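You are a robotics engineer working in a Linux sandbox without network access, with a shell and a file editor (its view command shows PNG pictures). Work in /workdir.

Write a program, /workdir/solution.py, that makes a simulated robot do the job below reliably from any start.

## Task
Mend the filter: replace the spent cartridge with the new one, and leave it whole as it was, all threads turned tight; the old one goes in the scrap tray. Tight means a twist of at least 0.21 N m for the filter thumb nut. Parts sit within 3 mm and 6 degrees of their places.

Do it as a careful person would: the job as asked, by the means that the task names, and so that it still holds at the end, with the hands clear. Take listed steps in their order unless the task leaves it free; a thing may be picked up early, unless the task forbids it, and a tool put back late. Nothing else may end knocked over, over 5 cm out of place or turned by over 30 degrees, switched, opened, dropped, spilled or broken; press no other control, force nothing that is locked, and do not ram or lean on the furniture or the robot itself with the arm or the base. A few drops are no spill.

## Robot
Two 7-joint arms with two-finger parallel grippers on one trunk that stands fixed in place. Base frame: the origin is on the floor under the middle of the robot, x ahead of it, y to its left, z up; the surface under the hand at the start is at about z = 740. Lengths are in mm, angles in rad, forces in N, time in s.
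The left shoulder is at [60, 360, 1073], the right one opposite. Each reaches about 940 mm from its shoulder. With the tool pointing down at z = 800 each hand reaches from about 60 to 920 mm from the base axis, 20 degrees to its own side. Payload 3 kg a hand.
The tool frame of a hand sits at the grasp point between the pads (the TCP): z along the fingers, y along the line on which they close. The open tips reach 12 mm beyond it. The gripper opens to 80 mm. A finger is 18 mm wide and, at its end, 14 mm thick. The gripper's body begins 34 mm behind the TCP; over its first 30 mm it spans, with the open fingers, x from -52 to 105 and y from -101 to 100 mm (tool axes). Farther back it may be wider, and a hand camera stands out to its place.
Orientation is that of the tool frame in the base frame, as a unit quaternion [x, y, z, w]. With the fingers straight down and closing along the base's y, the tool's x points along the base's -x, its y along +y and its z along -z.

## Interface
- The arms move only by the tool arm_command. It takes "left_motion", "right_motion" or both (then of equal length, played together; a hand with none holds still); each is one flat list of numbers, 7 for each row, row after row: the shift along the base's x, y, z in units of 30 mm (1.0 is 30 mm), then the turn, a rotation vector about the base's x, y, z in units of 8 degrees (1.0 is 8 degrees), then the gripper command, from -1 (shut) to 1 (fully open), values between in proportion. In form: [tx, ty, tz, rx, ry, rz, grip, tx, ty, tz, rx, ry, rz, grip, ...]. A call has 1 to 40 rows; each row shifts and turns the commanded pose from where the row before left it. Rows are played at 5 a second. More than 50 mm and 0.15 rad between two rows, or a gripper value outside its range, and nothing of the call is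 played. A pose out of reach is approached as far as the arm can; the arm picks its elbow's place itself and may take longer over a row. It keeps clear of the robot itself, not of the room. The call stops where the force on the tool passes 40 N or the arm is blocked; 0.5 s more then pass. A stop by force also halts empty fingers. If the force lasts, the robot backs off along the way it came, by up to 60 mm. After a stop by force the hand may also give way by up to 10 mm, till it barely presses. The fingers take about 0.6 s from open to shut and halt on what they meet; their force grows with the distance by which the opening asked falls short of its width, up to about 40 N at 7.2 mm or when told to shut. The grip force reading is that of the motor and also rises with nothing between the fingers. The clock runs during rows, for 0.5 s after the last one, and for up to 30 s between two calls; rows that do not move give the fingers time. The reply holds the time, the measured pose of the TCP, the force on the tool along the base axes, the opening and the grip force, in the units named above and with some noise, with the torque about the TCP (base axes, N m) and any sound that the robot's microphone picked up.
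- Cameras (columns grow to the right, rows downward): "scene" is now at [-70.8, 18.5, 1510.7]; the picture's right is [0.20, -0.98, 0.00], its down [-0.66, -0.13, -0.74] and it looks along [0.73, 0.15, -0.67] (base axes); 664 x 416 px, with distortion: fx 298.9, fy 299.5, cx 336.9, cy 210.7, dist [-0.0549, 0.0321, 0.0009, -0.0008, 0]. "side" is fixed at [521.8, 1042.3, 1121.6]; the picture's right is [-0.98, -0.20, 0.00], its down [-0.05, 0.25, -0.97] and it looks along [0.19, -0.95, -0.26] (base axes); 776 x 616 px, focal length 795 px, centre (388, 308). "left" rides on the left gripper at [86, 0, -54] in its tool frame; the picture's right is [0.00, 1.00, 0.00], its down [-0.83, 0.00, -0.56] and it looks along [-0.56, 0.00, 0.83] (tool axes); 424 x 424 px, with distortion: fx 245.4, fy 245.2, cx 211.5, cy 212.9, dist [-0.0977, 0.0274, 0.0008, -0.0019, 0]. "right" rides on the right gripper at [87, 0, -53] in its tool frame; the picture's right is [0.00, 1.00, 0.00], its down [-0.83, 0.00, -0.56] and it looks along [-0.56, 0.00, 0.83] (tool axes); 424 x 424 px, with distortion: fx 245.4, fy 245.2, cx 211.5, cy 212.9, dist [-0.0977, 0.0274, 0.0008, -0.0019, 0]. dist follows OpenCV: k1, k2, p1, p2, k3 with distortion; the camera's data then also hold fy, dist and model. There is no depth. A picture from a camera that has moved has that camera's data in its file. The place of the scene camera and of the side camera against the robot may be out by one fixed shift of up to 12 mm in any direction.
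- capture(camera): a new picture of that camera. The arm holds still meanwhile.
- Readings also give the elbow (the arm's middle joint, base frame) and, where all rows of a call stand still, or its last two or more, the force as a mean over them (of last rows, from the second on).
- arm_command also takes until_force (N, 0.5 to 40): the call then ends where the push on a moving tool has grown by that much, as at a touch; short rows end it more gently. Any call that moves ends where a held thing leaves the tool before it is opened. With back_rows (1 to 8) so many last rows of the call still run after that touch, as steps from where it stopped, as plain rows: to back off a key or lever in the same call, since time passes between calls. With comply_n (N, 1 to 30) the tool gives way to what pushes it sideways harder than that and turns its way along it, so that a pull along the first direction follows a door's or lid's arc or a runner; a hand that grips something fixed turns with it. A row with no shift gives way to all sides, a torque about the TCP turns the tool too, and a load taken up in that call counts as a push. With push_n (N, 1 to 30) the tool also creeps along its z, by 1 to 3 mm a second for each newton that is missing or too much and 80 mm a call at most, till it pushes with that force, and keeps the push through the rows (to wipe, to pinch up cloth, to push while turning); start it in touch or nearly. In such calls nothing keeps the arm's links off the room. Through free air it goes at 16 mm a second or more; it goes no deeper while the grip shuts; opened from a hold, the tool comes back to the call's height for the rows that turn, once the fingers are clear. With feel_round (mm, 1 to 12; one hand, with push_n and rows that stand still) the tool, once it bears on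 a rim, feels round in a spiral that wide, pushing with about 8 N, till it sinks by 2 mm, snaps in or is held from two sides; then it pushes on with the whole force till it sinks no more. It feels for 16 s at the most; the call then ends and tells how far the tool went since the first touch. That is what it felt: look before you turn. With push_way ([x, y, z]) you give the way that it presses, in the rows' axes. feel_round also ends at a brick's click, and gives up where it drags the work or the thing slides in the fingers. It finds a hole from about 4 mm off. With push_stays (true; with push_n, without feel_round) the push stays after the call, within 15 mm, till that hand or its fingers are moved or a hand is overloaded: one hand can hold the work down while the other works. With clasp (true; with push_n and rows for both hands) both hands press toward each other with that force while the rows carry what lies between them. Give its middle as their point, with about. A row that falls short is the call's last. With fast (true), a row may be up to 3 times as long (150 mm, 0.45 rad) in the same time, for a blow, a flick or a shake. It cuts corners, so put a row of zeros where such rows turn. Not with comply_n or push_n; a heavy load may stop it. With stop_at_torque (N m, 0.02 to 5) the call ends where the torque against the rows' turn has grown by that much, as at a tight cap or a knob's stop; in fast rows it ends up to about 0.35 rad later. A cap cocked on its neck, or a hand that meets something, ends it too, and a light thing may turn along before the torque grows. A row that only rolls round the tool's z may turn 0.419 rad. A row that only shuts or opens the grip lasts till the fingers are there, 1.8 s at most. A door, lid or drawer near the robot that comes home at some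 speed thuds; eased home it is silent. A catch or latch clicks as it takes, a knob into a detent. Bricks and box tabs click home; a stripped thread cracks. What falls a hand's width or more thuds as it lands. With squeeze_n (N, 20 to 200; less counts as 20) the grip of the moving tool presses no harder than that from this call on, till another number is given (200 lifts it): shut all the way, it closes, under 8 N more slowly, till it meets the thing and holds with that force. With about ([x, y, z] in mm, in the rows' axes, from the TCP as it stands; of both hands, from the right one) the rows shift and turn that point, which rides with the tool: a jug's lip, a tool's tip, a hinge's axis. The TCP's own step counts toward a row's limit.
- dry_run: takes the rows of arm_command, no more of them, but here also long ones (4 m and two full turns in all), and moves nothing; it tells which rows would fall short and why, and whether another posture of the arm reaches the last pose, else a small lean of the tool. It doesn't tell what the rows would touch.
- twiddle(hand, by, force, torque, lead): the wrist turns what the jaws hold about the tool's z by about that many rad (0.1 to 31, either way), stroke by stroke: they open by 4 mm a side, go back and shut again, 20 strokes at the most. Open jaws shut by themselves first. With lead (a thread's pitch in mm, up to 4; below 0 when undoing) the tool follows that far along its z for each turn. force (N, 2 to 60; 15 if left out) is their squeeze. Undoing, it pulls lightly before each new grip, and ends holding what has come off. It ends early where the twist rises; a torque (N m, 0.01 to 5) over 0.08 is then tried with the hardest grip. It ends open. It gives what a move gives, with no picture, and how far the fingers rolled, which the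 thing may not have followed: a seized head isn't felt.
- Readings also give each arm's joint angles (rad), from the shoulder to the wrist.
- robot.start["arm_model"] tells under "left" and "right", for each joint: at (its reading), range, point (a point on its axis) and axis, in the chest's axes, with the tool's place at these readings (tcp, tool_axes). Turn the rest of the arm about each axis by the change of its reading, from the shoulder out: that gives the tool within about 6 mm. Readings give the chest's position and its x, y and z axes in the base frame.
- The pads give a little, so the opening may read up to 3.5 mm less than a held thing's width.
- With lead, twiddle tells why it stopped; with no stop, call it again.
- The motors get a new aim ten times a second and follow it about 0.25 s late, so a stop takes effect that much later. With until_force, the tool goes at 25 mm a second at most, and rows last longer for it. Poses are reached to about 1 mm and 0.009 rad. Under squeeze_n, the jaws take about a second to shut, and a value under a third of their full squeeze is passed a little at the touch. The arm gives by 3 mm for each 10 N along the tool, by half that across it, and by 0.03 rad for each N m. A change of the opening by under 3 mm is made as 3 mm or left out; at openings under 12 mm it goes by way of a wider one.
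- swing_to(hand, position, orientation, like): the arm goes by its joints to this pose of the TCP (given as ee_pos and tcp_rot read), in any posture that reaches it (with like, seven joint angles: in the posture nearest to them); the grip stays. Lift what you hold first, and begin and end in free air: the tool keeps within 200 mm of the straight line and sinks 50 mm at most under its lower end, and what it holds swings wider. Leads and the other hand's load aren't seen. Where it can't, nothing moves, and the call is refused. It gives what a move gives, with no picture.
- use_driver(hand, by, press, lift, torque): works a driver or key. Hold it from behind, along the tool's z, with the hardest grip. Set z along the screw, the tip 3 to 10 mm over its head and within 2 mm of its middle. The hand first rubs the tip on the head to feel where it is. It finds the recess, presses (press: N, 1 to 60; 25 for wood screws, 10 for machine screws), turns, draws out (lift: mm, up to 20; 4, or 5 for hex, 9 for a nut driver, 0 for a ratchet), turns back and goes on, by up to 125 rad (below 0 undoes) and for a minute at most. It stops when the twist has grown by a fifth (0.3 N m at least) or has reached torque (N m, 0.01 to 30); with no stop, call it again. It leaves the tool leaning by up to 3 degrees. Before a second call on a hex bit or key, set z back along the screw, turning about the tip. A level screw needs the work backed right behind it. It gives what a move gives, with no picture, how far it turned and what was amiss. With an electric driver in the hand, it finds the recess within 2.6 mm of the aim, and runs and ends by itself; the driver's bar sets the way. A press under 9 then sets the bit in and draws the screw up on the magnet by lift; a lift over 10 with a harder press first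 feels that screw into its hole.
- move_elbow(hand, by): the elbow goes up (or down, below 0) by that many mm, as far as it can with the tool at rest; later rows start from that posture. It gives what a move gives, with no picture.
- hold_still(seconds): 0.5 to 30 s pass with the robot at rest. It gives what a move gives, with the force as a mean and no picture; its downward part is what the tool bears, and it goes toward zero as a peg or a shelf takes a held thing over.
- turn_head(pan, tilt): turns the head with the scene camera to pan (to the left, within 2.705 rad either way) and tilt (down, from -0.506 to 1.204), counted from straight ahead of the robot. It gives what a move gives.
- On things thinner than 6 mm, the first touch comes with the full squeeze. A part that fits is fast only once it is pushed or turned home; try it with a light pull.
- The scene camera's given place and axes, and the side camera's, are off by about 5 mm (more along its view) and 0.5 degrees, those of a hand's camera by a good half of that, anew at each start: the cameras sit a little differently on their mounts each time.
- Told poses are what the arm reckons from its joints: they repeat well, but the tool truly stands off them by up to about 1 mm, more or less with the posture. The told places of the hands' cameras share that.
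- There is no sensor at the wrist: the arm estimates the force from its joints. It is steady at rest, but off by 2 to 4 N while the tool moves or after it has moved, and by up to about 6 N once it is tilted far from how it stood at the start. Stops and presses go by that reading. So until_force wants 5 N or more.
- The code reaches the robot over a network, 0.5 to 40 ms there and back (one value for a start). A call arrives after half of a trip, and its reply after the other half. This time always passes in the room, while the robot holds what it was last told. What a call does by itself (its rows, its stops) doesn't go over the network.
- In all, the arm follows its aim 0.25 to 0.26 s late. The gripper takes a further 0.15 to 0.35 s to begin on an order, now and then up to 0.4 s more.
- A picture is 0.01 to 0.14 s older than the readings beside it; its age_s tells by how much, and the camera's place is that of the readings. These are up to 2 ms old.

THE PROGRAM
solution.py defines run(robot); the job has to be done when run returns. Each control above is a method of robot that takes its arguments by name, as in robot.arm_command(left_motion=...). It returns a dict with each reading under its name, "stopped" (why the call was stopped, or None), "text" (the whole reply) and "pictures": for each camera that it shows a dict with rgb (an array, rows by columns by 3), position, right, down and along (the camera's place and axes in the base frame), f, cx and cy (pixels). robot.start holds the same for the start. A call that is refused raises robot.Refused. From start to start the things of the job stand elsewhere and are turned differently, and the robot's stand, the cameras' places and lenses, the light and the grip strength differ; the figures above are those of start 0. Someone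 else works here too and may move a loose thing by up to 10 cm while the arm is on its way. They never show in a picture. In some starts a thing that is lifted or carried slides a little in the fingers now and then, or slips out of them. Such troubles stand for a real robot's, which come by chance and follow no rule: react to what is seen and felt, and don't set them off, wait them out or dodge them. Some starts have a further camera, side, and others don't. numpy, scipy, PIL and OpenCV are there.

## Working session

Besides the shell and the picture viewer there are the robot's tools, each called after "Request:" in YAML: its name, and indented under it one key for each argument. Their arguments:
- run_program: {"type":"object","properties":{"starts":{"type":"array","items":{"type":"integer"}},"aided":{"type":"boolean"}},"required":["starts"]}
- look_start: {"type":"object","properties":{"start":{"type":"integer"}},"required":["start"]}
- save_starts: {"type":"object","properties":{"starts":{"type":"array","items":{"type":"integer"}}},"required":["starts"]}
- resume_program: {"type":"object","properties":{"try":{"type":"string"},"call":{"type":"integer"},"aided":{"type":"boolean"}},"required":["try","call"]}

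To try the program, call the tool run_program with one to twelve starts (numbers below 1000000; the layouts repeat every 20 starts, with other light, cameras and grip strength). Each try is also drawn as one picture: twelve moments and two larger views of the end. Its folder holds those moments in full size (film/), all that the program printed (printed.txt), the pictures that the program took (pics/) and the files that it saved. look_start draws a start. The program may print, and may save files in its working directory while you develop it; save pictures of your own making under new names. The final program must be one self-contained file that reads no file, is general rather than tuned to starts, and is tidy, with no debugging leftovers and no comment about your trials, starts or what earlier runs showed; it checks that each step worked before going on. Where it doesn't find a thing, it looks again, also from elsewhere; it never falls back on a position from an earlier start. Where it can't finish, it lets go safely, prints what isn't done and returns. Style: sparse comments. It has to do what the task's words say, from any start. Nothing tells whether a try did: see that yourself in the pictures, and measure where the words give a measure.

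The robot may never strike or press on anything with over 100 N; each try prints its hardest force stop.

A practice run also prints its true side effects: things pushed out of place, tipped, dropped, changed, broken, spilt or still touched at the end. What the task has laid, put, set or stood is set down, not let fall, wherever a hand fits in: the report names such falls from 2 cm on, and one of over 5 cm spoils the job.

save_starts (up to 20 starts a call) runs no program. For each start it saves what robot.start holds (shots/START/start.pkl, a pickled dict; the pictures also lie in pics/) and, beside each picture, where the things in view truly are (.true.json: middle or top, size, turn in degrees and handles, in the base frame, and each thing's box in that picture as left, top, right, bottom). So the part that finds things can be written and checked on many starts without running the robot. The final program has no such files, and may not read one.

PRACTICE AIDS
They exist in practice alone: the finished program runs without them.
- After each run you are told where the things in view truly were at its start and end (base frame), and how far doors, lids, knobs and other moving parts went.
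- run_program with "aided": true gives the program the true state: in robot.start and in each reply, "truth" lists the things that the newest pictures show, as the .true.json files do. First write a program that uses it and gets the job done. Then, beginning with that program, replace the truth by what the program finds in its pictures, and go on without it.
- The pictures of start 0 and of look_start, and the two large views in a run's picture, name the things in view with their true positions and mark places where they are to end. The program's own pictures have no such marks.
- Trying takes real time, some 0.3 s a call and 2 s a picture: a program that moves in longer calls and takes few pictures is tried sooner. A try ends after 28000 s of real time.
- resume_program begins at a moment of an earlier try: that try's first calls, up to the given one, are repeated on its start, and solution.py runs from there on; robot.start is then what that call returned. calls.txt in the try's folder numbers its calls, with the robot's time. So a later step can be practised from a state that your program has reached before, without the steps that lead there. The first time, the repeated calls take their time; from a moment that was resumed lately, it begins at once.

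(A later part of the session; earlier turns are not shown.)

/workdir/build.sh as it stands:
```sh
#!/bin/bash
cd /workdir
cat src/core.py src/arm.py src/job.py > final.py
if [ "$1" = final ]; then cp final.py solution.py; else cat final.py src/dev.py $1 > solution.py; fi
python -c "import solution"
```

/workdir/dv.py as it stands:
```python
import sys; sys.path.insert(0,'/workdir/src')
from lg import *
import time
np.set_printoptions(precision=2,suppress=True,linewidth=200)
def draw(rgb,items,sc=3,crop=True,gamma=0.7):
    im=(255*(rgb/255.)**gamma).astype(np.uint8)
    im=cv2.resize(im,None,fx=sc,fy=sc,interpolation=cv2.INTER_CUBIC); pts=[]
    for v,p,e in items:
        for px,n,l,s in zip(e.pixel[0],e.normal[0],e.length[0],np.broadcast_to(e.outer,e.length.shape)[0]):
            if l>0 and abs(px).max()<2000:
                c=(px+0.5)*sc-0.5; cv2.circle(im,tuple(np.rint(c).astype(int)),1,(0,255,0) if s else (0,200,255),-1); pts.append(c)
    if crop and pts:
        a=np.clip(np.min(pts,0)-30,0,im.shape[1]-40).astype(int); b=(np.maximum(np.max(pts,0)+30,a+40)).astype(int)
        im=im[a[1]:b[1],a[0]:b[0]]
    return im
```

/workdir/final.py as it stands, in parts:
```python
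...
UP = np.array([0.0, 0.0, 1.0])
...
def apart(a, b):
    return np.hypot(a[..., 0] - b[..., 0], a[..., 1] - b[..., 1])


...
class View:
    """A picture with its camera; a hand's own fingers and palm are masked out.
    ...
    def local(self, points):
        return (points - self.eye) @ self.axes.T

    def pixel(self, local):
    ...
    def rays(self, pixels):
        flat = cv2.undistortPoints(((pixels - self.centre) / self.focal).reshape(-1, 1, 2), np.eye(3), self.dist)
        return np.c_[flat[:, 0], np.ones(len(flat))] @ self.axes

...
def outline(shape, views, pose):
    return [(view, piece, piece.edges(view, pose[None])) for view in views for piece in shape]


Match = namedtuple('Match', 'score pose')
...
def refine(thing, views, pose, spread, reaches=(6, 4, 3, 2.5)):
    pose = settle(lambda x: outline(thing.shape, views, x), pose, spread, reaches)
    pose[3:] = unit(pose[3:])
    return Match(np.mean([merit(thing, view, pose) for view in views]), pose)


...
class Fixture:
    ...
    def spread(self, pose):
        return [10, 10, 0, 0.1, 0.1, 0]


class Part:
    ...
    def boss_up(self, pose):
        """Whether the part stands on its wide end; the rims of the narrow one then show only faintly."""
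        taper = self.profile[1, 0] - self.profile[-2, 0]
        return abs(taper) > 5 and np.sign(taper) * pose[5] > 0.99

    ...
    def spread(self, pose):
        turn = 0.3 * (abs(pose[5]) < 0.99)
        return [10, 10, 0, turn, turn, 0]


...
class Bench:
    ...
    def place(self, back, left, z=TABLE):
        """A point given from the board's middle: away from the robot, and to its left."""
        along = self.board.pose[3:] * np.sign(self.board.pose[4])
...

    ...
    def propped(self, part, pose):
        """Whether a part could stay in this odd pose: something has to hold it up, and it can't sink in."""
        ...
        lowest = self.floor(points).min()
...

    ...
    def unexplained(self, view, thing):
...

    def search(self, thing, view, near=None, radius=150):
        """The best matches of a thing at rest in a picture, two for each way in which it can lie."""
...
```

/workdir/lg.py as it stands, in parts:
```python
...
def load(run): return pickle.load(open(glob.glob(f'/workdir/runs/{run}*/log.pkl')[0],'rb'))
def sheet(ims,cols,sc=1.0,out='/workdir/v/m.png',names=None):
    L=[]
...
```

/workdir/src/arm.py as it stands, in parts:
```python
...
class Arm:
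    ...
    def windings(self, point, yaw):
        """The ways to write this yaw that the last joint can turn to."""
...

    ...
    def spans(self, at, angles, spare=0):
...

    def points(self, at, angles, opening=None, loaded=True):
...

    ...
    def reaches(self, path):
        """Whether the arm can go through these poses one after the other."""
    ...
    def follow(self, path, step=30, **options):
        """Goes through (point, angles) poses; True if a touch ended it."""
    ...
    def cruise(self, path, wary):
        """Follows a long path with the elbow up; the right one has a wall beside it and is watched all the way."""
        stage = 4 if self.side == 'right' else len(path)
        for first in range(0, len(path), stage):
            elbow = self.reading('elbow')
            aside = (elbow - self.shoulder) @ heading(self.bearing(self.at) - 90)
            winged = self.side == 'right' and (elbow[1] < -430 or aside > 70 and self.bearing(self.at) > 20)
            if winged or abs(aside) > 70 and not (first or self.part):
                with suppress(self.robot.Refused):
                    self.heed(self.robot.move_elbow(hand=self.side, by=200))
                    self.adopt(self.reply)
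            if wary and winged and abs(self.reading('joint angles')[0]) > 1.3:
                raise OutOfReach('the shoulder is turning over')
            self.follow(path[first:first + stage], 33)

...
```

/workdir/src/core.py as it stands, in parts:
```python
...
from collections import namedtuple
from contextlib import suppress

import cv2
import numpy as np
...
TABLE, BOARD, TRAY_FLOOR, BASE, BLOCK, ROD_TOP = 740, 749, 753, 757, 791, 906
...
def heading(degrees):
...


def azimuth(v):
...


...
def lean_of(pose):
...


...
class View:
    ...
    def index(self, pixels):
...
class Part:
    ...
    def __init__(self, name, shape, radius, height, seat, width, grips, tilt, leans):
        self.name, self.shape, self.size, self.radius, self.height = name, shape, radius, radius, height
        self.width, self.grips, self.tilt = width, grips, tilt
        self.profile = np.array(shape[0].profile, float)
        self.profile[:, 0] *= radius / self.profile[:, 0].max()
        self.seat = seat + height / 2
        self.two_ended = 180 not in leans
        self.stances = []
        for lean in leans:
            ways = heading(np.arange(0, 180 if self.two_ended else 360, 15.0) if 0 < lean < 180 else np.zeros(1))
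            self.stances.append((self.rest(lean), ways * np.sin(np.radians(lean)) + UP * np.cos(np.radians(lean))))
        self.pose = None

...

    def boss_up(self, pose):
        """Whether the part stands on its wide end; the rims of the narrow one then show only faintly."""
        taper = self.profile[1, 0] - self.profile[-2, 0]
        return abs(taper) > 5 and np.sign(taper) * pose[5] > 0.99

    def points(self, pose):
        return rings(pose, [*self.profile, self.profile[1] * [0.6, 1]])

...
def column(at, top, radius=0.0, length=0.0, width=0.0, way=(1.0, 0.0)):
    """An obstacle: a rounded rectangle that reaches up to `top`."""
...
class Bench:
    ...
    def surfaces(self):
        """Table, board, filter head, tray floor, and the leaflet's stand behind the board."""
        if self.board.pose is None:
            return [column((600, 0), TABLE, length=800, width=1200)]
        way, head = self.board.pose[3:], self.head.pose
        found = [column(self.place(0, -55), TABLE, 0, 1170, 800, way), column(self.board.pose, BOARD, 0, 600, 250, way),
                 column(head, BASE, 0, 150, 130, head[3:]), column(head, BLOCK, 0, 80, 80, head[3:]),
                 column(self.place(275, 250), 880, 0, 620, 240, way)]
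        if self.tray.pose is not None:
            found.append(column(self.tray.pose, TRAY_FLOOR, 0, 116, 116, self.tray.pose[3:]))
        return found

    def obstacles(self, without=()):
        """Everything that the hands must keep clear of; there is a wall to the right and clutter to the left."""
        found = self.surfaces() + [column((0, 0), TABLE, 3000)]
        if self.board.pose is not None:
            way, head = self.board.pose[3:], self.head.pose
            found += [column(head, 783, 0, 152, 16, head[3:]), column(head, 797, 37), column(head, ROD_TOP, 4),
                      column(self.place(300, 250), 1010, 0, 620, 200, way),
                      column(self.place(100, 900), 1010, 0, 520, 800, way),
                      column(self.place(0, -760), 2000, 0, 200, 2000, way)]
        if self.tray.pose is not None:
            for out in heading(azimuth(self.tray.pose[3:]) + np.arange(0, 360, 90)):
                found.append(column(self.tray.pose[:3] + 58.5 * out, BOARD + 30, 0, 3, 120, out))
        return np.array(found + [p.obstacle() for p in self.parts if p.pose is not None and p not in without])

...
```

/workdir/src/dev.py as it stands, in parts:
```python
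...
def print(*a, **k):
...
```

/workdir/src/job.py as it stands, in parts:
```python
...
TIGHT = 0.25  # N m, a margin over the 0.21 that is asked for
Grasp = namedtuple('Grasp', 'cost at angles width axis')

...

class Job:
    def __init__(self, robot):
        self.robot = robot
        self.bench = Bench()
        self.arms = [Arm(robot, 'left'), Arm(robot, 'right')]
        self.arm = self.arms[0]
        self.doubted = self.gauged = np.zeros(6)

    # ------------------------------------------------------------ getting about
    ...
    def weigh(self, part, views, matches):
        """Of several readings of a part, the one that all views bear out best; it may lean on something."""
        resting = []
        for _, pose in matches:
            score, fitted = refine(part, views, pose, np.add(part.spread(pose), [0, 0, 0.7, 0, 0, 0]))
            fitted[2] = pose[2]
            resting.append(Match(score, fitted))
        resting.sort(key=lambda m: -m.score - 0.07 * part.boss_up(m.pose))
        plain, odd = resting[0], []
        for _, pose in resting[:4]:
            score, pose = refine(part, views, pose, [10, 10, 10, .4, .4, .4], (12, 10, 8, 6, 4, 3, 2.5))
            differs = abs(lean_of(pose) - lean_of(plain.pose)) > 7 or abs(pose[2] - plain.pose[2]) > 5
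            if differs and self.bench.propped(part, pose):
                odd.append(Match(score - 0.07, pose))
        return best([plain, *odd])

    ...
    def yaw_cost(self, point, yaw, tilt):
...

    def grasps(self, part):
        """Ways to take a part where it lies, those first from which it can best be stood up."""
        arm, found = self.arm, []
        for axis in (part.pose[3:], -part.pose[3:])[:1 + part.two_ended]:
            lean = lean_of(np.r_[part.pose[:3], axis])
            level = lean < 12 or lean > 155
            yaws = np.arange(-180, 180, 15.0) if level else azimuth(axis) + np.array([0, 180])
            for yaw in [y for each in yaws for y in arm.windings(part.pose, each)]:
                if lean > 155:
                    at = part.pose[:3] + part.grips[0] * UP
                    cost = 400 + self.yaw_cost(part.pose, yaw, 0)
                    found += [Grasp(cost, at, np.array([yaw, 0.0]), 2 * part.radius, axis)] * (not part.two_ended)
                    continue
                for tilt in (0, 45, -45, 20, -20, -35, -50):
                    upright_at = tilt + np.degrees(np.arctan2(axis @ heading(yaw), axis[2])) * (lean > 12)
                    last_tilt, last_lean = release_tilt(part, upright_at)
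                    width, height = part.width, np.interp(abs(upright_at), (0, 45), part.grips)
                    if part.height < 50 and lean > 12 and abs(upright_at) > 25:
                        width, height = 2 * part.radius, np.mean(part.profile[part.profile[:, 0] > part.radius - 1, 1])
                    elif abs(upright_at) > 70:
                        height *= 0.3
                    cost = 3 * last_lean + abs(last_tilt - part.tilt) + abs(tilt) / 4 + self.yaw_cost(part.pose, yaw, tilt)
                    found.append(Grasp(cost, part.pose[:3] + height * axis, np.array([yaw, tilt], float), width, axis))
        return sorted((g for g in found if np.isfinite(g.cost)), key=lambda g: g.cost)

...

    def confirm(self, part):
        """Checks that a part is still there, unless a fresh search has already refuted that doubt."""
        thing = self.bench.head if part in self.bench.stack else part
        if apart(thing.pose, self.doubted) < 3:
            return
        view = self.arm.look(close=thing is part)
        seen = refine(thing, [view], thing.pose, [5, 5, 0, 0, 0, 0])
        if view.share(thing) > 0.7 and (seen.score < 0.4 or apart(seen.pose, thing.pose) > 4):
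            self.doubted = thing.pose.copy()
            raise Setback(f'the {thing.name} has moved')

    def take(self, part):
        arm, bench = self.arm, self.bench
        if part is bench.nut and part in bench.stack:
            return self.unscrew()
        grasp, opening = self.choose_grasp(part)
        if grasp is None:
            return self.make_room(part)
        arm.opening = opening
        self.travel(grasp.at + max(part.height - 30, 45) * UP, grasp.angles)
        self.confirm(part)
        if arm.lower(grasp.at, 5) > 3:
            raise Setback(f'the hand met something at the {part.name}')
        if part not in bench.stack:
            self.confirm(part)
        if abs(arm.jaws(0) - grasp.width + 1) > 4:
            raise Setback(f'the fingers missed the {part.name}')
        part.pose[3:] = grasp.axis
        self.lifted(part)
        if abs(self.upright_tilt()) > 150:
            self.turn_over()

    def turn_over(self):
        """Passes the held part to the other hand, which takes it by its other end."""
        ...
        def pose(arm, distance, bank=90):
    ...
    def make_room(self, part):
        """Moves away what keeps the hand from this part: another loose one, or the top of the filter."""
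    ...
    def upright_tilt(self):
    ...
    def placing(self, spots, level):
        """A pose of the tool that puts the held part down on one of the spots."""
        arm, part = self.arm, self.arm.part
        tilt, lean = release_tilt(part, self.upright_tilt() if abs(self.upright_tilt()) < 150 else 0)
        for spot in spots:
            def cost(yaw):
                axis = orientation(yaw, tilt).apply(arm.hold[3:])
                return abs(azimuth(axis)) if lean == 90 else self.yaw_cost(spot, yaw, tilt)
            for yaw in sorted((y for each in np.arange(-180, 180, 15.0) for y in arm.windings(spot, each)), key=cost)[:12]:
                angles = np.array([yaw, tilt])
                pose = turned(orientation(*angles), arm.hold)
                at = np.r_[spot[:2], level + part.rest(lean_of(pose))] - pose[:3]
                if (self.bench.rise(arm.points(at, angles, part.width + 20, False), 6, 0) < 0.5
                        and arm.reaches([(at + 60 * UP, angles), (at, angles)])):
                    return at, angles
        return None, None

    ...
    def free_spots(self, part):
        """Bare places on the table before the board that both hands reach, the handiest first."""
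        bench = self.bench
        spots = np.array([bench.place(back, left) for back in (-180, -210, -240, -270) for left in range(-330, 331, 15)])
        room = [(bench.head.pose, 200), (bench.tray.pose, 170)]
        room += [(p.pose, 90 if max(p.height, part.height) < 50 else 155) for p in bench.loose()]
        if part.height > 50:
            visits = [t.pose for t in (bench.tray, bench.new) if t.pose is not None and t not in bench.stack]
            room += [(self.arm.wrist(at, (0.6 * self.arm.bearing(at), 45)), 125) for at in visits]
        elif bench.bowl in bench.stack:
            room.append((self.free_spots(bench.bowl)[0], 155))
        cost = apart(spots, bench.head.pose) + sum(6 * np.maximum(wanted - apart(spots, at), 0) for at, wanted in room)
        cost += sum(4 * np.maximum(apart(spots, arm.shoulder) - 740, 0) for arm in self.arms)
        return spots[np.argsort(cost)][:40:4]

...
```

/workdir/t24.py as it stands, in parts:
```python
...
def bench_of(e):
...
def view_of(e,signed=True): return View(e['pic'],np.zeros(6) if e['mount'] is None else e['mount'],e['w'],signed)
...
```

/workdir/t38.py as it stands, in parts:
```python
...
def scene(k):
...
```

View /workdir/v/m.png

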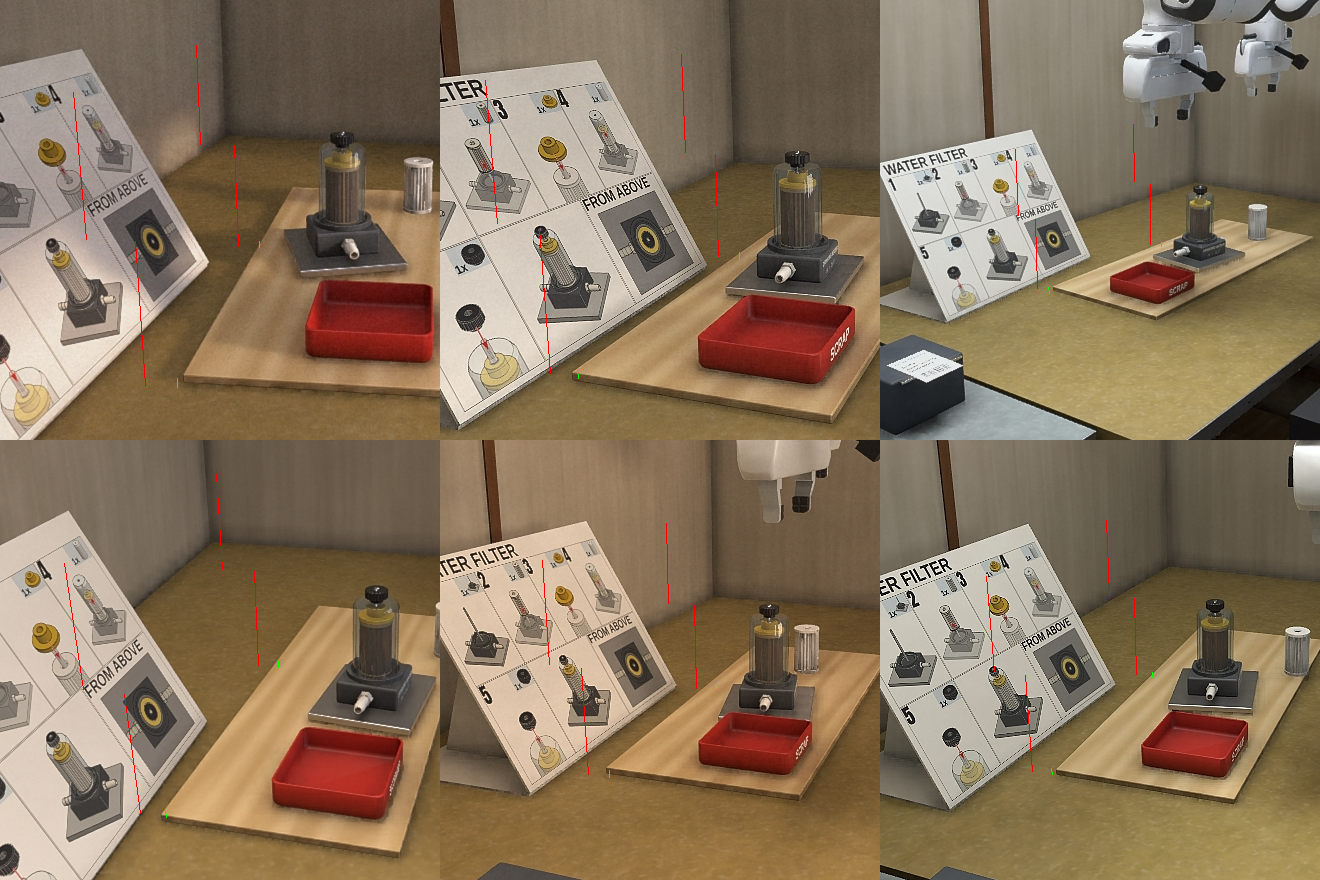

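```bash
cd /workdir && cat > t43.py <<'E'
from t38 import *
px={0:((207,262),(81,50),None),1:((707,266),(597,61),None),2:((1089,257),(1032,130),(946,320)),3:((207,720),(69,512),None),4:((677,684),(586,522),(536,806)),5:((1114,686),(1029,524),(950,808))}
for n,k in enumerate(range(6)):
    j=scene(k); b=j.bench; v=View(j.robot.start['pictures']['side'])
    c=v.pixel(v.local(b.place(120,150,850))).astype(int); o=np.array([np.clip(c[0]-220,0,336)-n%3*440,np.clip(c[1]-220,0,176)-n//3*440])
    w=b.board.pose[3:]*np.sign(b.board.pose[4]); A=np.array([np.cross(w,UP),w,UP]); E=A@(v.eye-np.r_[b.board.pose[:2],0])
    ray=lambda p:A@v.rays(np.array([p+o],float))[0]
    r=ray(px[k][0]); f=E+r*(740-E[2])/r[2]; r=ray(px[k][1]); t=E+r*(f[1]-E[1])/r[1]; s=''
    if px[k][2]: r=ray(px[k][2]); s=E+r*(740-E[2])/r[2]
    print(k,'foot',f,'top',t,'lean',np.degrees(np.arctan2(t[0]-f[0],t[2]-740)).round(),'leftfoot',s,'head',(A@(b.head.pose[:3]-b.board.pose[:3]))[:2])
E
python t43.py; cat > t44.py <<'E'
from t38 import *
from lg import sheet
ims=[]
for k in range(20):
    j=scene(k); b=j.bench; P=j.robot.start['pictures']
    v=View(P['scene']); im=cv2.resize(P['scene']['rgb'],None,fx=2,fy=2,interpolation=cv2.INTER_CUBIC)
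    q=v.pixel(v.local(np.array([b.place(160,20),b.place(160,460),b.place(300,460,990),b.place(300,20,990)])))*2
    cv2.polylines(im,[q.astype(np.int32)],True,(255,0,0),1)
    c=q.mean(0).astype(int); x0=np.clip(c[0]-190,0,1328-380); y0=np.clip(c[1]-120,0,832-260); ims.append(im[y0:y0+260,x0:x0+380])
sheet(ims,5,0.8)
E
python t44.py
```

```text
0 foot [181.4  -0.7 740. ] top [ 326.5   -0.7 1009. ] lean 28.0 leftfoot  head [ 12.8 -14.2]
1 foot [153.5 -21.3 740. ] top [ 301.6  -21.3 1001.6] lean 30.0 leftfoot  head [11.4  4.9]
2 foot [206.1  92.5 740. ] top [ 365.3   92.5 1002.7] lean 31.0 leftfoot [172.7 509.6 740. ] head [ -4.8 -10.1]
3 foot [164.5 102.6 740. ] top [317.2 102.6 996.2] lean 31.0 leftfoot  head [-37.5   8. ]
4 foot [193.9 -70.1 740. ] top [ 349.1  -70.1 1005. ] lean 30.0 leftfoot [169.  396.6 740. ] head [-3.4 31.2]
5 foot [172.  -3. 740.] top [ 313.2   -3.  1008.5] lean 28.0 leftfoot [205.2 416.4 740. ] head [-3.1 -1.8]
```

View /workdir/v/m.png

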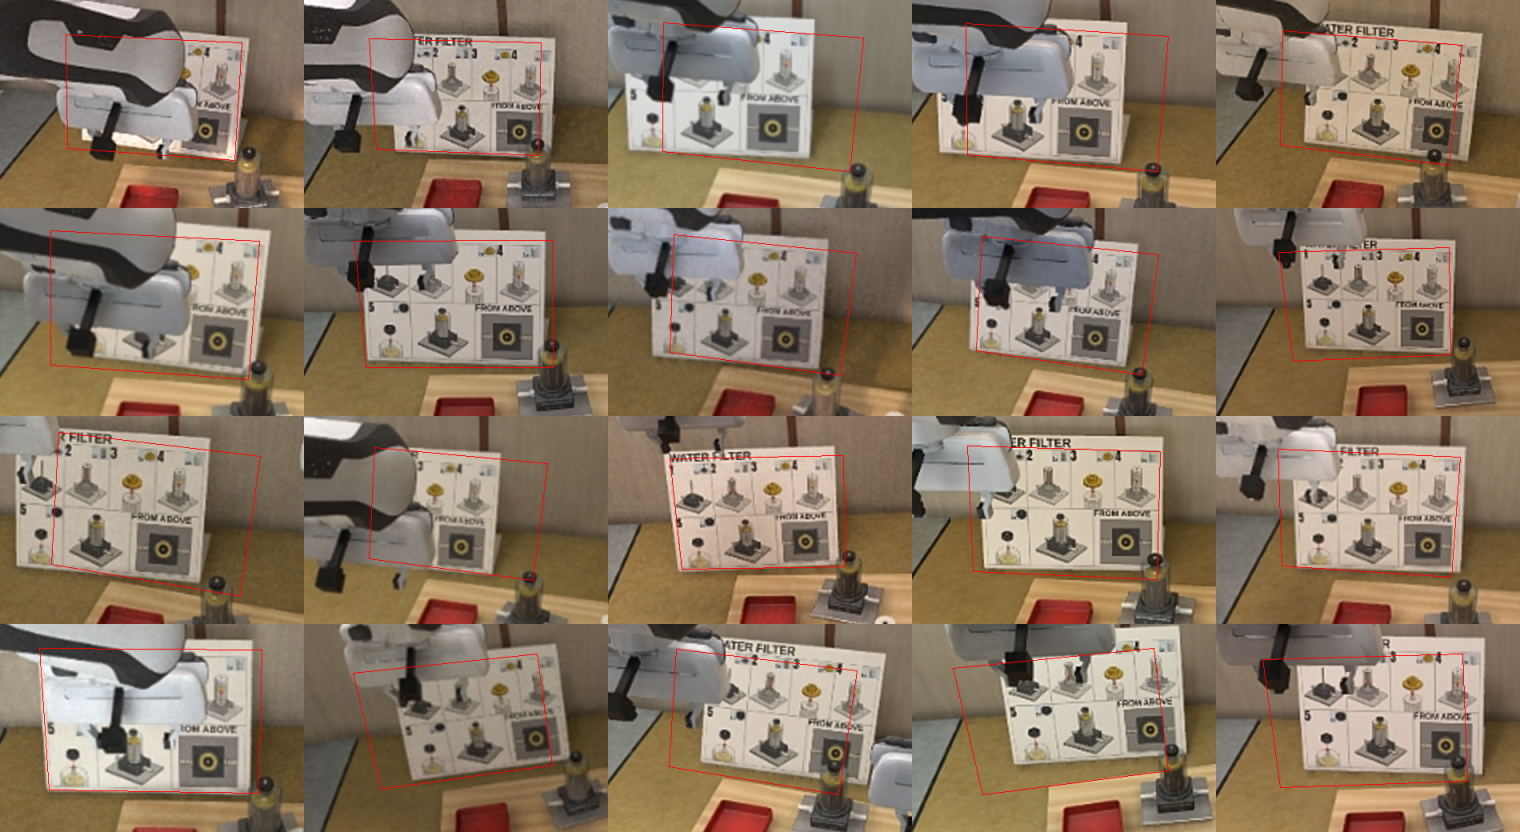

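```bash
cd /workdir && python - <<'E'
s=open('src/core.py').read()
s=s.replace("column(self.place(275, 250), 880, 0, 620, 240, way)]","column(self.place(270, 245), BLOCK + 1, 0, 630, 240, way)]")
s=s.replace("""                      column(self.place(300, 250), 1010, 0, 620, 200, way),
""","")
s=s.replace("""                      column(self.place(0, -760), 2000, 0, 200, 2000, way)]
""","""                      column(self.place(0, -760), 2000, 0, 200, 2000, way)]
            found += [column(self.place(270 + (z - TABLE) * 0.53, 245), z + 28, 0, 630, 240, way)
                      for z in range(BLOCK, 1000, 28)]
""")
s=s.replace('''"""Everything that the hands must keep clear of; there is a wall to the right and clutter to the left."""''','''"""What the hands must keep clear of: also a wall on the right, clutter on the left and the leaning leaflet."""''')
open('src/core.py','w').write(s)
E
./build.sh; time python t41.py
```

```text
0 [17  5  5  5  5  2] either 5
1 [30  3  9 15 20 13] either 19
real	1m6.481s
user	1m6.462s
sys	0m0.168s
```

```bash
cd /workdir && python - <<'E'
s=open('src/job.py').read()
a=s.index("Grasp = namedtuple"); b=s.index("class Job:")
s=s[:a]+'''TILTS = (0, 45, -45, 20, -20, 35, -35, -50, 10, -10, 55)
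Grasp = namedtuple('Grasp', 'cost at angles width span axis')


def release_tilt(part, tilt):
    """The tool's tilt for letting go of a part that is upright at `tilt`, and how far the part then leans."""
    stances, slack = (((0, 48), (90, 22), (180, 48)), 6) if part.tall else (((0, 22), (180, 22)), 70)
    for lean, highest in stances:
        wanted = tilt - lean * np.sign(tilt)
        chosen = np.clip(wanted, -50, highest)
        if abs(wanted - chosen) <= slack:
            return chosen, lean + abs(wanted - chosen)
    return 0, np.inf


'''+s[b:]
a=s.index("    def grasps(self, part):"); b=s.index("    def confirm(self, part):")
s=s[:a]+'''    def grasps(self, part, axis):
        """Ways to take a part where it lies; those are cheap from which it can well be stood up."""
        lean = lean_of(np.r_[part.pose[:3], axis])
        level = not 12 < lean < 155
        ways = np.arange(-180, 180, 15.0) if level else azimuth(axis) + np.array([0, 180, 20, 200, -20, 160])
        for yaw, tilt in product([y for way in ways for y in self.arm.windings(part.pose, way)], TILTS):
            skew = 0 if level else abs(axis @ heading(yaw + 90))
            upright_at = (tilt + np.degrees(np.arctan2(axis @ heading(yaw), axis[2])) * (lean > 12) + 180) % 360 - 180
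            last_tilt, last_lean = release_tilt(part, upright_at)
            cost = 3 * last_lean * (abs(upright_at) < 175) + abs(last_tilt - part.tilt) + abs(tilt) / 4
            cost += self.yaw_cost(part.pose, yaw, tilt) + 900 * skew
            width, heights = 2 * part.radius, [np.interp(min(abs(upright_at), 180 - abs(upright_at)), (0, 45), part.grips)]
            if lean > 155:
                heights[0] *= -1
            elif part.tall and last_lean > 45:
                heights = part.height * np.array([0.1, -0.1, 0.33, -0.33])
            elif part.tall or lean < 12 or abs(upright_at) < 25:
                width = part.width
            else:
                heights = [np.mean(part.profile[part.profile[:, 0] > part.radius - 1, 1])]
            for k, height in enumerate(heights if np.isfinite(cost) else []):
                yield Grasp(cost + 20 * k, part.pose[:3] + height * axis, np.array([yaw, tilt], float),
                            width, width + 30 * skew, axis)

    def choose_grasp(self, part, *without):
        """The cheapest grasp that is clear and in reach, with the opening for it."""
        arm, lean, axis = self.arm, lean_of(part.pose), part.pose[3:]
        axes = [axis, -axis] if part.two_ended and 12 < lean < 168 else [axis]
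        for grasp in sorted((g for axis in axes for g in self.grasps(part, axis)), key=lambda g: g.cost):
            if not arm.spans(grasp.at, grasp.angles):
                continue
            for opening in np.minimum([grasp.span + 26, grasp.span + 12], 80):
                rise = self.bench.rise(arm.points(grasp.at, grasp.angles, opening), 4, 2, [part, *without])
                if rise < (8 if part.tall or 12 < lean < 155 else 2.5):
                    at = grasp.at + max(rise, 0) * UP
                    if arm.reaches([(at + 70 * UP, grasp.angles), (at, grasp.angles)]):
                        return grasp._replace(at=at), opening
                    break
        return None, None

'''+s[b:]
s=s.replace("if abs(self.upright_tilt()) > 150:\n            self.turn_over()","if abs(self.upright_tilt()) > 174:\n            self.turn_over()")
s=s.replace("release_tilt(part, self.upright_tilt() if abs(self.upright_tilt()) < 150 else 0)","release_tilt(part, self.upright_tilt())")
s=s.replace("if lean == 90 else","if 80 < lean < 100 else")
s=s.replace("90 if max(p.height, part.height) < 50 else 155","155 if p.tall or part.tall else 90").replace("if part.height > 50:","if part.tall:")
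# other arm
s=s.replace('''        if grasp is None:
            return self.make_room(part)
''','''        if grasp is None:
            return self.make_room(part)
''')
open('src/job.py','w').write(s)
s=open('src/core.py').read()
s=s.replace("        self.two_ended = 180 not in leans\n","        self.tall, self.two_ended = height > 2 * radius, 180 not in leans\n")
s=s.replace("from contextlib import suppress\n","from contextlib import suppress\nfrom itertools import product\n")
open('src/core.py','w').write(s)
s=open('src/arm.py').read()
s=s.replace("self.follow(path[first:first + stage], 33)","self.follow(path[first:first + stage], 11 if self.part else 33)")
open('src/arm.py','w').write(s)
E
grep -n "height [<>] 50" src/*.py; ./build.sh; python t39.py | head -8; time python t40.py | head -1
```

```text
 0 [498, -11] [513, 155] [476, -104] | spent l[-15, 45][639, 322][0, 45] | new l[-30, 45] fit -15 -0 l[0, 0] l[0, 0] l[0, 0]
 1 [410, -17] [473, 131] [378, -106] | spent l[-15, 45][614, 239][-15, 45] | new l[-30, 45] fit -15 -5 l[0, 0] l[0, 0] l[0, 0]
 2 [445, -71] [448, 123] [443, -161] | spent l[-15, 45][590, 231][-15, 45] | new l[-30, 45] fit -15 -7 l[0, 0] l[0, 0] l[0, 0]
 3 [432, -4] [470, 158] [397, -92] | spent l[-15, 45][644, 245][0, 45] | new l[-30, 45] fit -15 -6 l[0, 0] l[0, 0] l[0, 0]
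 4 [469, 9] [430, 172] [473, -80] | spent l[-15, 45][595, 292][0, 45] | new l[-30, 45] fit -15 -2 l[0, 0] l[0, 0] l[0, 0]
 5 [463, 1] [544, 142] [470, -88] | spent l[-15, 45][675, 261][0, 45] | new l[-30, 45] fit -15 -2 l[0, 0] l[0, 0] l[0, 0]
 6 [502, 81] [499, -83] [473, 171] | spent r[15, 45][643, 174][30, 45] | new r[15, 45] fit 15 -6 r[0, 0] r[0, 0] r[0, 0]
 7 [423, -66] [444, 127] [414, -156] | spent l[-15, 45][619, 174][-15, 45] | new l[-30, 45] fit -15 -7 l[0, 0] l[0, 0] l[0, 0]
{'thumb nut': [83, 3, 2, 12], 'bowl': [95, 0, 1, 4], 'pressure plate': [86, 3, 2, 9], 'spent cartridge': [94, 2, 0, 4], 'new cartridge': [92, 0, 0, 8]}
real	0m51.218s
user	0m50.868s
sys	0m0.250s
```

```bash
cd /workdir && sed -i 's/if part.two_ended and 12 < lean < 168 else/if part.two_ended and lean > 25 else/' src/job.py && ./build.sh && cat > t45.py <<'E'
from t24 import *
ims=[];names=[]
L=load('027_start19')
for i in (22,47,54):
    es=L[i-2:i]; B=bench_of(es[1]); P=B.plate; c=np.array(es[1]['all']['pressure plate']['centre']); print(i,c)
    vs=[B.unexplained(view_of(e),P) for e in es]
    M=[m for m in B.search(P,vs[0],c) if apart(m.pose,c)<30]+B.search(P,vs[1],c,30); R=[]
    for _,pose in M:
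        s,f=refine(P,vs,pose,np.add(P.spread(pose),[0,0,.7,0,0,0])); f[2]=pose[2]; R.append(Match(s,f))
    R.sort(key=lambda m:-m.score-0.07*P.boss_up(m.pose))
    for s,pose in R[:7]:
        s2,p2=refine(P,vs,pose,[10,10,10,.4,.4,.4],(12,10,8,6,4,3,2.5)); print(f'   {s:.2f} {pose[:3]-c} {lean_of(pose):.0f} -> {s2:.2f} {p2[:3]-c} {lean_of(p2):.0f} {B.propped(P,p2)}')
    for e,v in zip(es,vs): ims.append(draw(e['pic']['rgb'],outline(P.shape,[v],np.r_[c,-.27,0,.96]),3,True,0.7))
sheet(ims,6,0.8)
E
python t45.py
```

```text
22 [ 523. -112.  754.]
   0.64 [-0.48 -0.2  -6.  ] 180 -> 0.79 [  1.83  -0.05 -10.28] 165 False
   0.64 [-0.5  -0.26 -6.  ] 180 -> 0.80 [  1.81  -0.05 -10.27] 165 False
   0.51 [ 1.83 -1.28 -6.  ] 0 -> 0.80 [-0.93 -0.13  0.11] 15 True
   0.50 [ 1.9  -1.34 -6.  ] 0 -> 0.80 [-0.93 -0.13  0.1 ] 15 True
   0.47 [ 0.43 -0.04  0.1 ] 135 -> 0.79 [  1.79  -0.02 -10.24] 165 False
   0.36 [-1.72  2.6   0.1 ] 150 -> 0.79 [  1.78   0.   -10.21] 165 False
   0.26 [-7.03  7.61  8.  ] 90 -> 0.26 [-9.42 10.05 11.58] 88 False
47 [ 519. -107.  753.]
   0.64 [-0.45 -0.02 -5.  ] 180 -> 0.76 [  1.38   0.03 -10.06] 169 False
   0.64 [-0.46  0.02 -5.  ] 180 -> 0.76 [  1.39   0.05 -10.08] 169 False
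   0.56 [ 1.55 -1.34 -5.  ] 0 -> 0.78 [-0.77 -0.1   0.25] 13 True
   0.56 [ 1.54 -1.34 -5.  ] 0 -> 0.78 [-0.78 -0.09  0.26] 13 True
   0.51 [-2.88 -0.53  1.1 ] 167 -> 0.76 [  1.36   0.02 -10.04] 169 False
   0.48 [0.68 0.03 1.1 ] 141 -> 0.76 [  1.41   0.02 -10.09] 168 False
   0.39 [-1.96  2.88  1.1 ] 154 -> 0.76 [  1.39   0.07 -10.05] 168 False
54 [ 519. -107.  753.]
   0.73 [-0.29 -0.27 -5.  ] 180 -> 0.74 [  1.72  -0.37 -10.22] 167 False
   0.72 [-0.29 -0.26 -5.  ] 180 -> 0.75 [  1.76  -0.39 -10.27] 167 False
   0.59 [ 1.34 -0.42 -5.  ] 0 -> 0.75 [-0.58 -0.29 -0.06] 15 True
   0.59 [ 1.34 -0.44 -5.  ] 0 -> 0.76 [-0.61 -0.28 -0.02] 15 True
   0.53 [-2.16 -1.87  1.1 ] 162 -> 0.74 [  1.73  -0.37 -10.24] 167 False
   0.52 [0.92 0.44 1.1 ] 150 -> 0.75 [  1.74  -0.37 -10.24] 167 False
   0.43 [-1.77 -0.89  1.1 ] 114 -> 0.75 [  2.18  -0.38 -10.7 ] 165 False
```

View /workdir/v/m.png

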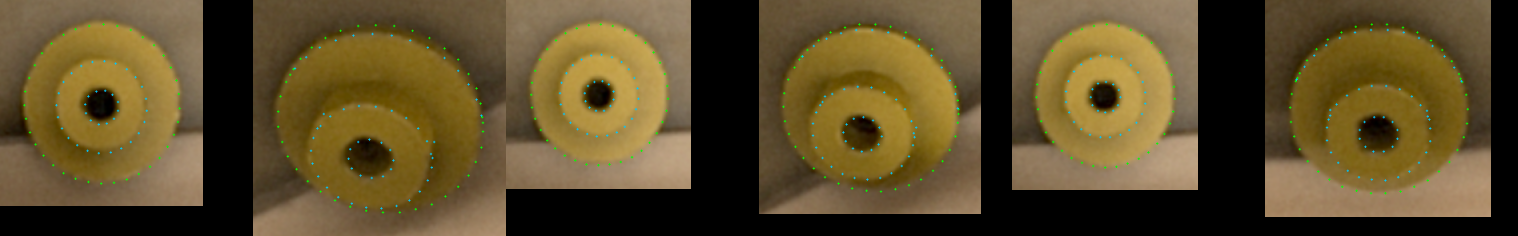

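```bash
cd /workdir && python - <<'E'
s=open('src/core.py').read()
a=s.index("    def boss_up(self"); b=s.index("    def points(self, pose):\n        return rings")
s=s[:a]+'''    def handicap(self, pose):
        """What a flat part's score loses when its boss is up, since the boss's rims show only faintly."""
        taper = self.profile[1, 0] - self.profile[-2, 0]
        return 0 if self.tall else 0.012 * max(taper * pose[5], 0)

'''+s[b:]
open('src/core.py','w').write(s)
s=open('src/job.py').read()
s=s.replace("resting.append(Match(score, fitted))","resting.append(Match(score + part.handicap(fitted), fitted))")
s=s.replace("resting.sort(key=lambda m: -m.score - 0.07 * part.boss_up(m.pose))","resting.sort(key=lambda m: -m.score)")
s=s.replace("odd.append(Match(score - 0.07, pose))","odd.append(Match(score + part.handicap(pose) - 0.07, pose))")
s=s.replace("for _, pose in resting[:4]:","for _, pose in resting[:5]:")
open('src/job.py','w').write(s)
E
./build.sh
```

```text
(no output)
```

Request:
run_program:
  starts: [19,0,39,23]
  aided: true

```text
start 19: the program ran to its end; ended at 874 s after 329 calls; force stops 0; side effects: none; picture: runs/028_start19/film.png
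truly, at the start (base frame, mm): filter head middle [670.0, 65.0, 828.0], turned -73.0 degrees; new cartridge middle [646.0, -103.0, 786.0], turned 42.0 degrees; pressure plate middle [670.0, 65.0, 874.0], turned -73.0 degrees; filter bowl middle [670.0, 65.0, 840.0], turned -73.0 degrees; filter thumb nut middle [670.0, 65.0, 896.0], turned -73.0 degrees; spent cartridge middle [670.0, 65.0, 828.0], turned -73.0 degrees; scrap top [596.0, 236.0, 753.0], turned -86.0 degrees; scrap tray middle [596.0, 236.0, 764.0], turned -86.0 degrees
truly, at the end (base frame, mm): filter head middle [670.0, 65.0, 828.0], turned -73.0 degrees; new cartridge middle [670.0, 66.0, 828.0], turned 57.0 degrees; pressure plate middle [671.0, 66.0, 874.0], turned -75.0 degrees; filter bowl middle [671.0, 65.0, 840.0], turned -73.0 degrees; filter thumb nut middle [670.0, 65.0, 896.0], turned -70.0 degrees; spent cartridge middle [605.0, 230.0, 790.0], turned -43.0 degrees; scrap top [596.0, 236.0, 753.0], turned -86.0 degrees
The filter has its new cartridge and is tight; the spent one is in the scrap tray.
cpu 36 pics 84

start 0: the program ran to its end; ended at 851 s after 325 calls; force stops 0; side effects: none; picture: runs/028_start0/film.png
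truly, at the start (base frame, mm): filter head middle [711.0, 113.0, 828.0], turned -67.0 degrees; new cartridge middle [637.0, -82.0, 786.0], turned -92.0 degrees; pressure plate middle [711.0, 113.0, 874.0], turned -67.0 degrees; filter bowl middle [711.0, 113.0, 840.0], turned -67.0 degrees; filter thumb nut middle [711.0, 113.0, 896.0], turned -67.0 degrees; spent cartridge middle [711.0, 113.0, 828.0], turned -67.0 degrees; scrap top [639.0, 322.0, 753.0], turned -85.0 degrees; scrap tray middle [639.0, 322.0, 764.0], turned -85.0 degrees; filter parts board middle [697.0, 126.0, 744.0], turned -85.0 degrees
truly, at the end (base frame, mm): filter head middle [712.0, 112.0, 828.0], turned -68.0 degrees; new cartridge middle [713.0, 112.0, 828.0], turned -77.0 degrees; pressure plate middle [713.0, 112.0, 874.0], turned -68.0 degrees; filter bowl middle [713.0, 111.0, 840.0], turned -68.0 degrees; filter thumb nut middle [712.0, 112.0, 896.0], turned -67.0 degrees; spent cartridge middle [638.0, 316.0, 790.0], turned -37.0 degrees; scrap top [640.0, 321.0, 753.0], turned -85.0 degrees
The filter has its new cartridge and is tight; the spent one is in the scrap tray.
cpu 31 pics 80

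start 39: the program ran to its end; ended at 844 s after 325 calls; force stops 0; side effects: none; picture: runs/028_start39/film.png
truly, at the start (base frame, mm): filter head middle [670.0, 65.0, 828.0], turned -73.0 degrees; new cartridge middle [646.0, -104.0, 786.0], turned 42.0 degrees; pressure plate middle [670.0, 65.0, 874.0], turned -73.0 degrees; filter bowl middle [670.0, 65.0, 840.0], turned -73.0 degrees; filter thumb nut middle [670.0, 65.0, 896.0], turned -73.0 degrees; spent cartridge middle [670.0, 65.0, 828.0], turned -73.0 degrees; scrap top [596.0, 236.0, 753.0], turned -86.0 degrees; scrap tray middle [596.0, 236.0, 764.0], turned -86.0 degrees; water filter leaflet middle [918.0, 232.0, 873.0], turned -91.0 degrees; filter parts board middle [650.0, 39.0, 744.0], turned -86.0 degrees
truly, at the end (base frame, mm): filter head middle [670.0, 65.0, 828.0], turned -73.0 degrees; new cartridge middle [671.0, 64.0, 828.0], turned 58.0 degrees; pressure plate middle [670.0, 65.0, 874.0], turned -74.0 degrees; filter bowl middle [670.0, 65.0, 840.0], turned -73.0 degrees; filter thumb nut middle [670.0, 65.0, 896.0], turned -66.0 degrees; spent cartridge middle [577.0, 251.0, 790.0], turned -43.0 degrees; scrap top [596.0, 236.0, 753.0], turned -86.0 degrees
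The filter has its new cartridge and is tight; the spent one is in the scrap tray.
cpu 32 pics 79

start 23: the program ran to its end; ended at 858 s after 327 calls; force stops 0; side effects: none; picture: runs/028_start23/film.png
truly, at the start (base frame, mm): filter head middle [638.0, 53.0, 828.0], turned -97.0 degrees; new cartridge middle [558.0, -112.0, 786.0], turned -78.0 degrees; pressure plate middle [638.0, 53.0, 874.0], turned -97.0 degrees; filter bowl middle [638.0, 53.0, 840.0], turned -97.0 degrees; filter thumb nut middle [638.0, 53.0, 896.0], turned -97.0 degrees; spent cartridge middle [638.0, 53.0, 828.0], turned -97.0 degrees; scrap top [644.0, 245.0, 753.0], turned -93.0 degrees; scrap tray middle [644.0, 245.0, 764.0], turned -93.0 degrees; filter parts board middle [675.0, 43.0, 744.0], turned -93.0 degrees
truly, at the end (base frame, mm): filter head middle [638.0, 53.0, 828.0], turned -97.0 degrees; new cartridge middle [639.0, 53.0, 828.0], turned -63.0 degrees; pressure plate middle [638.0, 53.0, 874.0], turned -98.0 degrees; filter bowl middle [637.0, 53.0, 840.0], turned -97.0 degrees; filter thumb nut middle [638.0, 53.0, 896.0], turned -102.0 degrees; spent cartridge middle [640.0, 242.0, 790.0], turned -66.0 degrees; scrap top [644.0, 245.0, 753.0], turned -93.0 degrees
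The filter has its new cartridge and is tight; the spent one is in the scrap tray.
cpu 36 pics 80
```

```bash
cd /workdir; for s in 39 19 0; do echo == $s; grep -A14 "examine_rod.*spent" runs/028_start$s/dev.txt | grep -v "weigh\|dry" | cut -c1-150; tail -4 runs/028_start$s/dev.txt | cut -c1-150; done
```

```text
== 39
[   334] examine_rod #22 True spent cartridge [670.3  65.1 828.5] lean 0 az 0 err [0.3 0.1 0.5] true tilt 0 head [670.3  65.1]
[   334] choose_grasp   left [670.3  65.1 856.4] [-15.  45.] open 68
[   341] placing   [600.7 233.1 818.6] [15. 45.]
[   365] lower   above 8.1 z 818.7 F [-0.1  1.5  2.2]
[   369] ELBOW left [ 169.  125. 1272.] [ 207.  185. 1306.]
[   374] ELBOW left [  -9.  197. 1348.] [  25.  261. 1382.]
[   382] ELBOW left [ 237.  429. 1338.] [ 224.  377. 1355.]
[   386] ELBOW left [ 232.  417. 1345.] [ 229.  400. 1350.]
[   388] ELBOW left [ 230.  409. 1348.] [ 223.  385. 1355.]
[   392] examine #29 True spent cartridge [576.9 251.8 790.5] lean 0 az 0 err [-0.1  0.8  0.5] true tilt 0
[   841] weigh   0.84 lean 0
[   841] examine #79 True spent cartridge [576.5 251.5 790.5] lean 0 az 0 err [-0.5  0.5  0.5] true tilt 0
The filter has its new cartridge and is tight; the spent one is in the scrap tray.
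cpu 32 pics 79
== 19
[   339] examine_rod #22 True spent cartridge [670.   65.6 828.5] lean 0 az 0 err [-1.  -0.4  0.5] true tilt 0 head [670.   65.6]
[   339] choose_grasp   left [670.   65.6 856.4] [-15.  45.] open 68
[   346] placing   [604.5 230.8 818.3] [15. 45.]
[   370] lower   above 8.2 z 818.5 F [1.7 0.  1. ]
[   373] ELBOW left [ 172.  128. 1273.] [ 227.  208. 1309.]
[   379] ELBOW left [  -6.  193. 1346.] [  30.  261. 1383.]
[   386] ELBOW left [ 242.  435. 1334.] [ 229.  386. 1351.]
[   390] examine #27 True spent cartridge [604.6 230.  790.5] lean 0 az 0 err [-0.4  0.   0.5] true tilt 0
[   390] ELBOW left [ 247.  422. 1333.] [ 244.  405. 1339.]
[   394] SWING left ([330.7, 340.3, 1149.9], [2.307, 1.19, -2.571, 2.604, 0.527, 1.653, -0.555])
[   870] weigh   0.84 lean 0
[   870] examine #84 True spent cartridge [604.5 230.  790.5] lean 0 az 0 err [-0.5  0.   0.5] true tilt 0
The filter has its new cartridge and is tight; the spent one is in the scrap tray.
cpu 36 pics 84
== 0
[   340] examine_rod #22 True spent cartridge [711.4 112.1 828.5] lean 0 az 0 err [ 0.4 -0.9  0.5] true tilt 0 head [711.4 112.1]
[   340] choose_grasp   left [711.4 112.1 856.4] [-15.  45.] open 68
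[   346] placing   [637.6 315.9 818.4] [15.  45.1]
[   365] lower   above 7.8 z 818.2 F [ 1.4 -1.6  2.2]
[   369] ELBOW left [ 247.  187. 1277.] [ 269.  256. 1302.]
[   374] ELBOW left [  16.  202. 1355.] [  47.  293. 1392.]
[   381] ELBOW left [ 240.  437. 1335.] [ 238.  420. 1340.]
[   383] examine #27 True spent cartridge [636.9 315.6 790.5] lean 0 az 0 err [-0.1 -1.4  0.5] true tilt 0
[   383] ELBOW left [ 234.  439. 1338.] [ 233.  417. 1344.]
[   388] SWING left ([330.6, 340.7, 1149.3], [2.335, 1.175, -2.585, 2.609, 0.515, 1.639, -0.539])
[   404] examine #30 True new cartridge [636.7 -83.2 786.5] lean 0 az 0 err [-0.3 -1.2  0.5] true tilt 0
[   847] weigh   0.79 lean 0
[   847] examine #80 True spent cartridge [638.3 315.1 790.5] lean 0 az 0 err [ 0.3 -0.9  0.5] true tilt 0
The filter has its new cartridge and is tight; the spent one is in the scrap tray.
cpu 31 pics 80
```

```bash
cd /workdir && ./build.sh final && awk 'length>120{print FILENAME":"FNR": "length}' src/core.py src/arm.py src/job.py; python -m pyflakes final.py 2>&1 | head; for f in core arm job; do awk 'length>120' src/$f.py; done
```

```text
src/core.py:87: 122
src/core.py:136: 126
src/core.py:397: 121
src/core.py:409: 125
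src/job.py:181: 122
src/job.py:343: 123
src/job.py:410: 124
src/job.py:494: 123
src/job.py:519: 121
python3.13: No module named pyflakes
            cv2.polylines(mask, np.rint(np.stack([pixel - along, pixel + along], 1)[outer]).astype(np.int32), False, 1, 6)
        shades = [(self.shade(mix, 1.2), limit) for mix, limit in ((colour(red=1), 0.42), (colour(blue=1), 0.2), (GREY, 0.2))]
    knob = Turned([(4, -8), (8, -8), (8, -5.5), (14.1, -2), (14.1, 7.6), (4, 7.6)], [colour(light=-0.7, blue=0.6)], 0.25)
    spent, new = (Part(name, [shape], radius=21, height=75, seat=BLOCK, width=42, grips=(23.5, 23.5), tilt=45, leans=(0, 90))
            yaws = sorted(range(-90, 91, 30), key=lambda y: abs((y - lying * azimuth(guess[3:]) - aside + 90) % 180 - 90))
            width, heights = 2 * part.radius, [np.interp(min(abs(upright_at), 180 - abs(upright_at)), (0, 45), part.grips)]
            return np.array([430.0, 50 + distance * arm.sign, 1000.0]), np.array([90 * (arm is giver), 0, bank]) * -arm.sign
            for yaw in sorted((y for each in np.arange(-180, 180, 15.0) for y in arm.windings(spot, each)), key=cost)[:12]:
        spots = np.array([bench.place(back, left) for back in (-180, -210, -240, -270) for left in range(-330, 331, 15)])
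```

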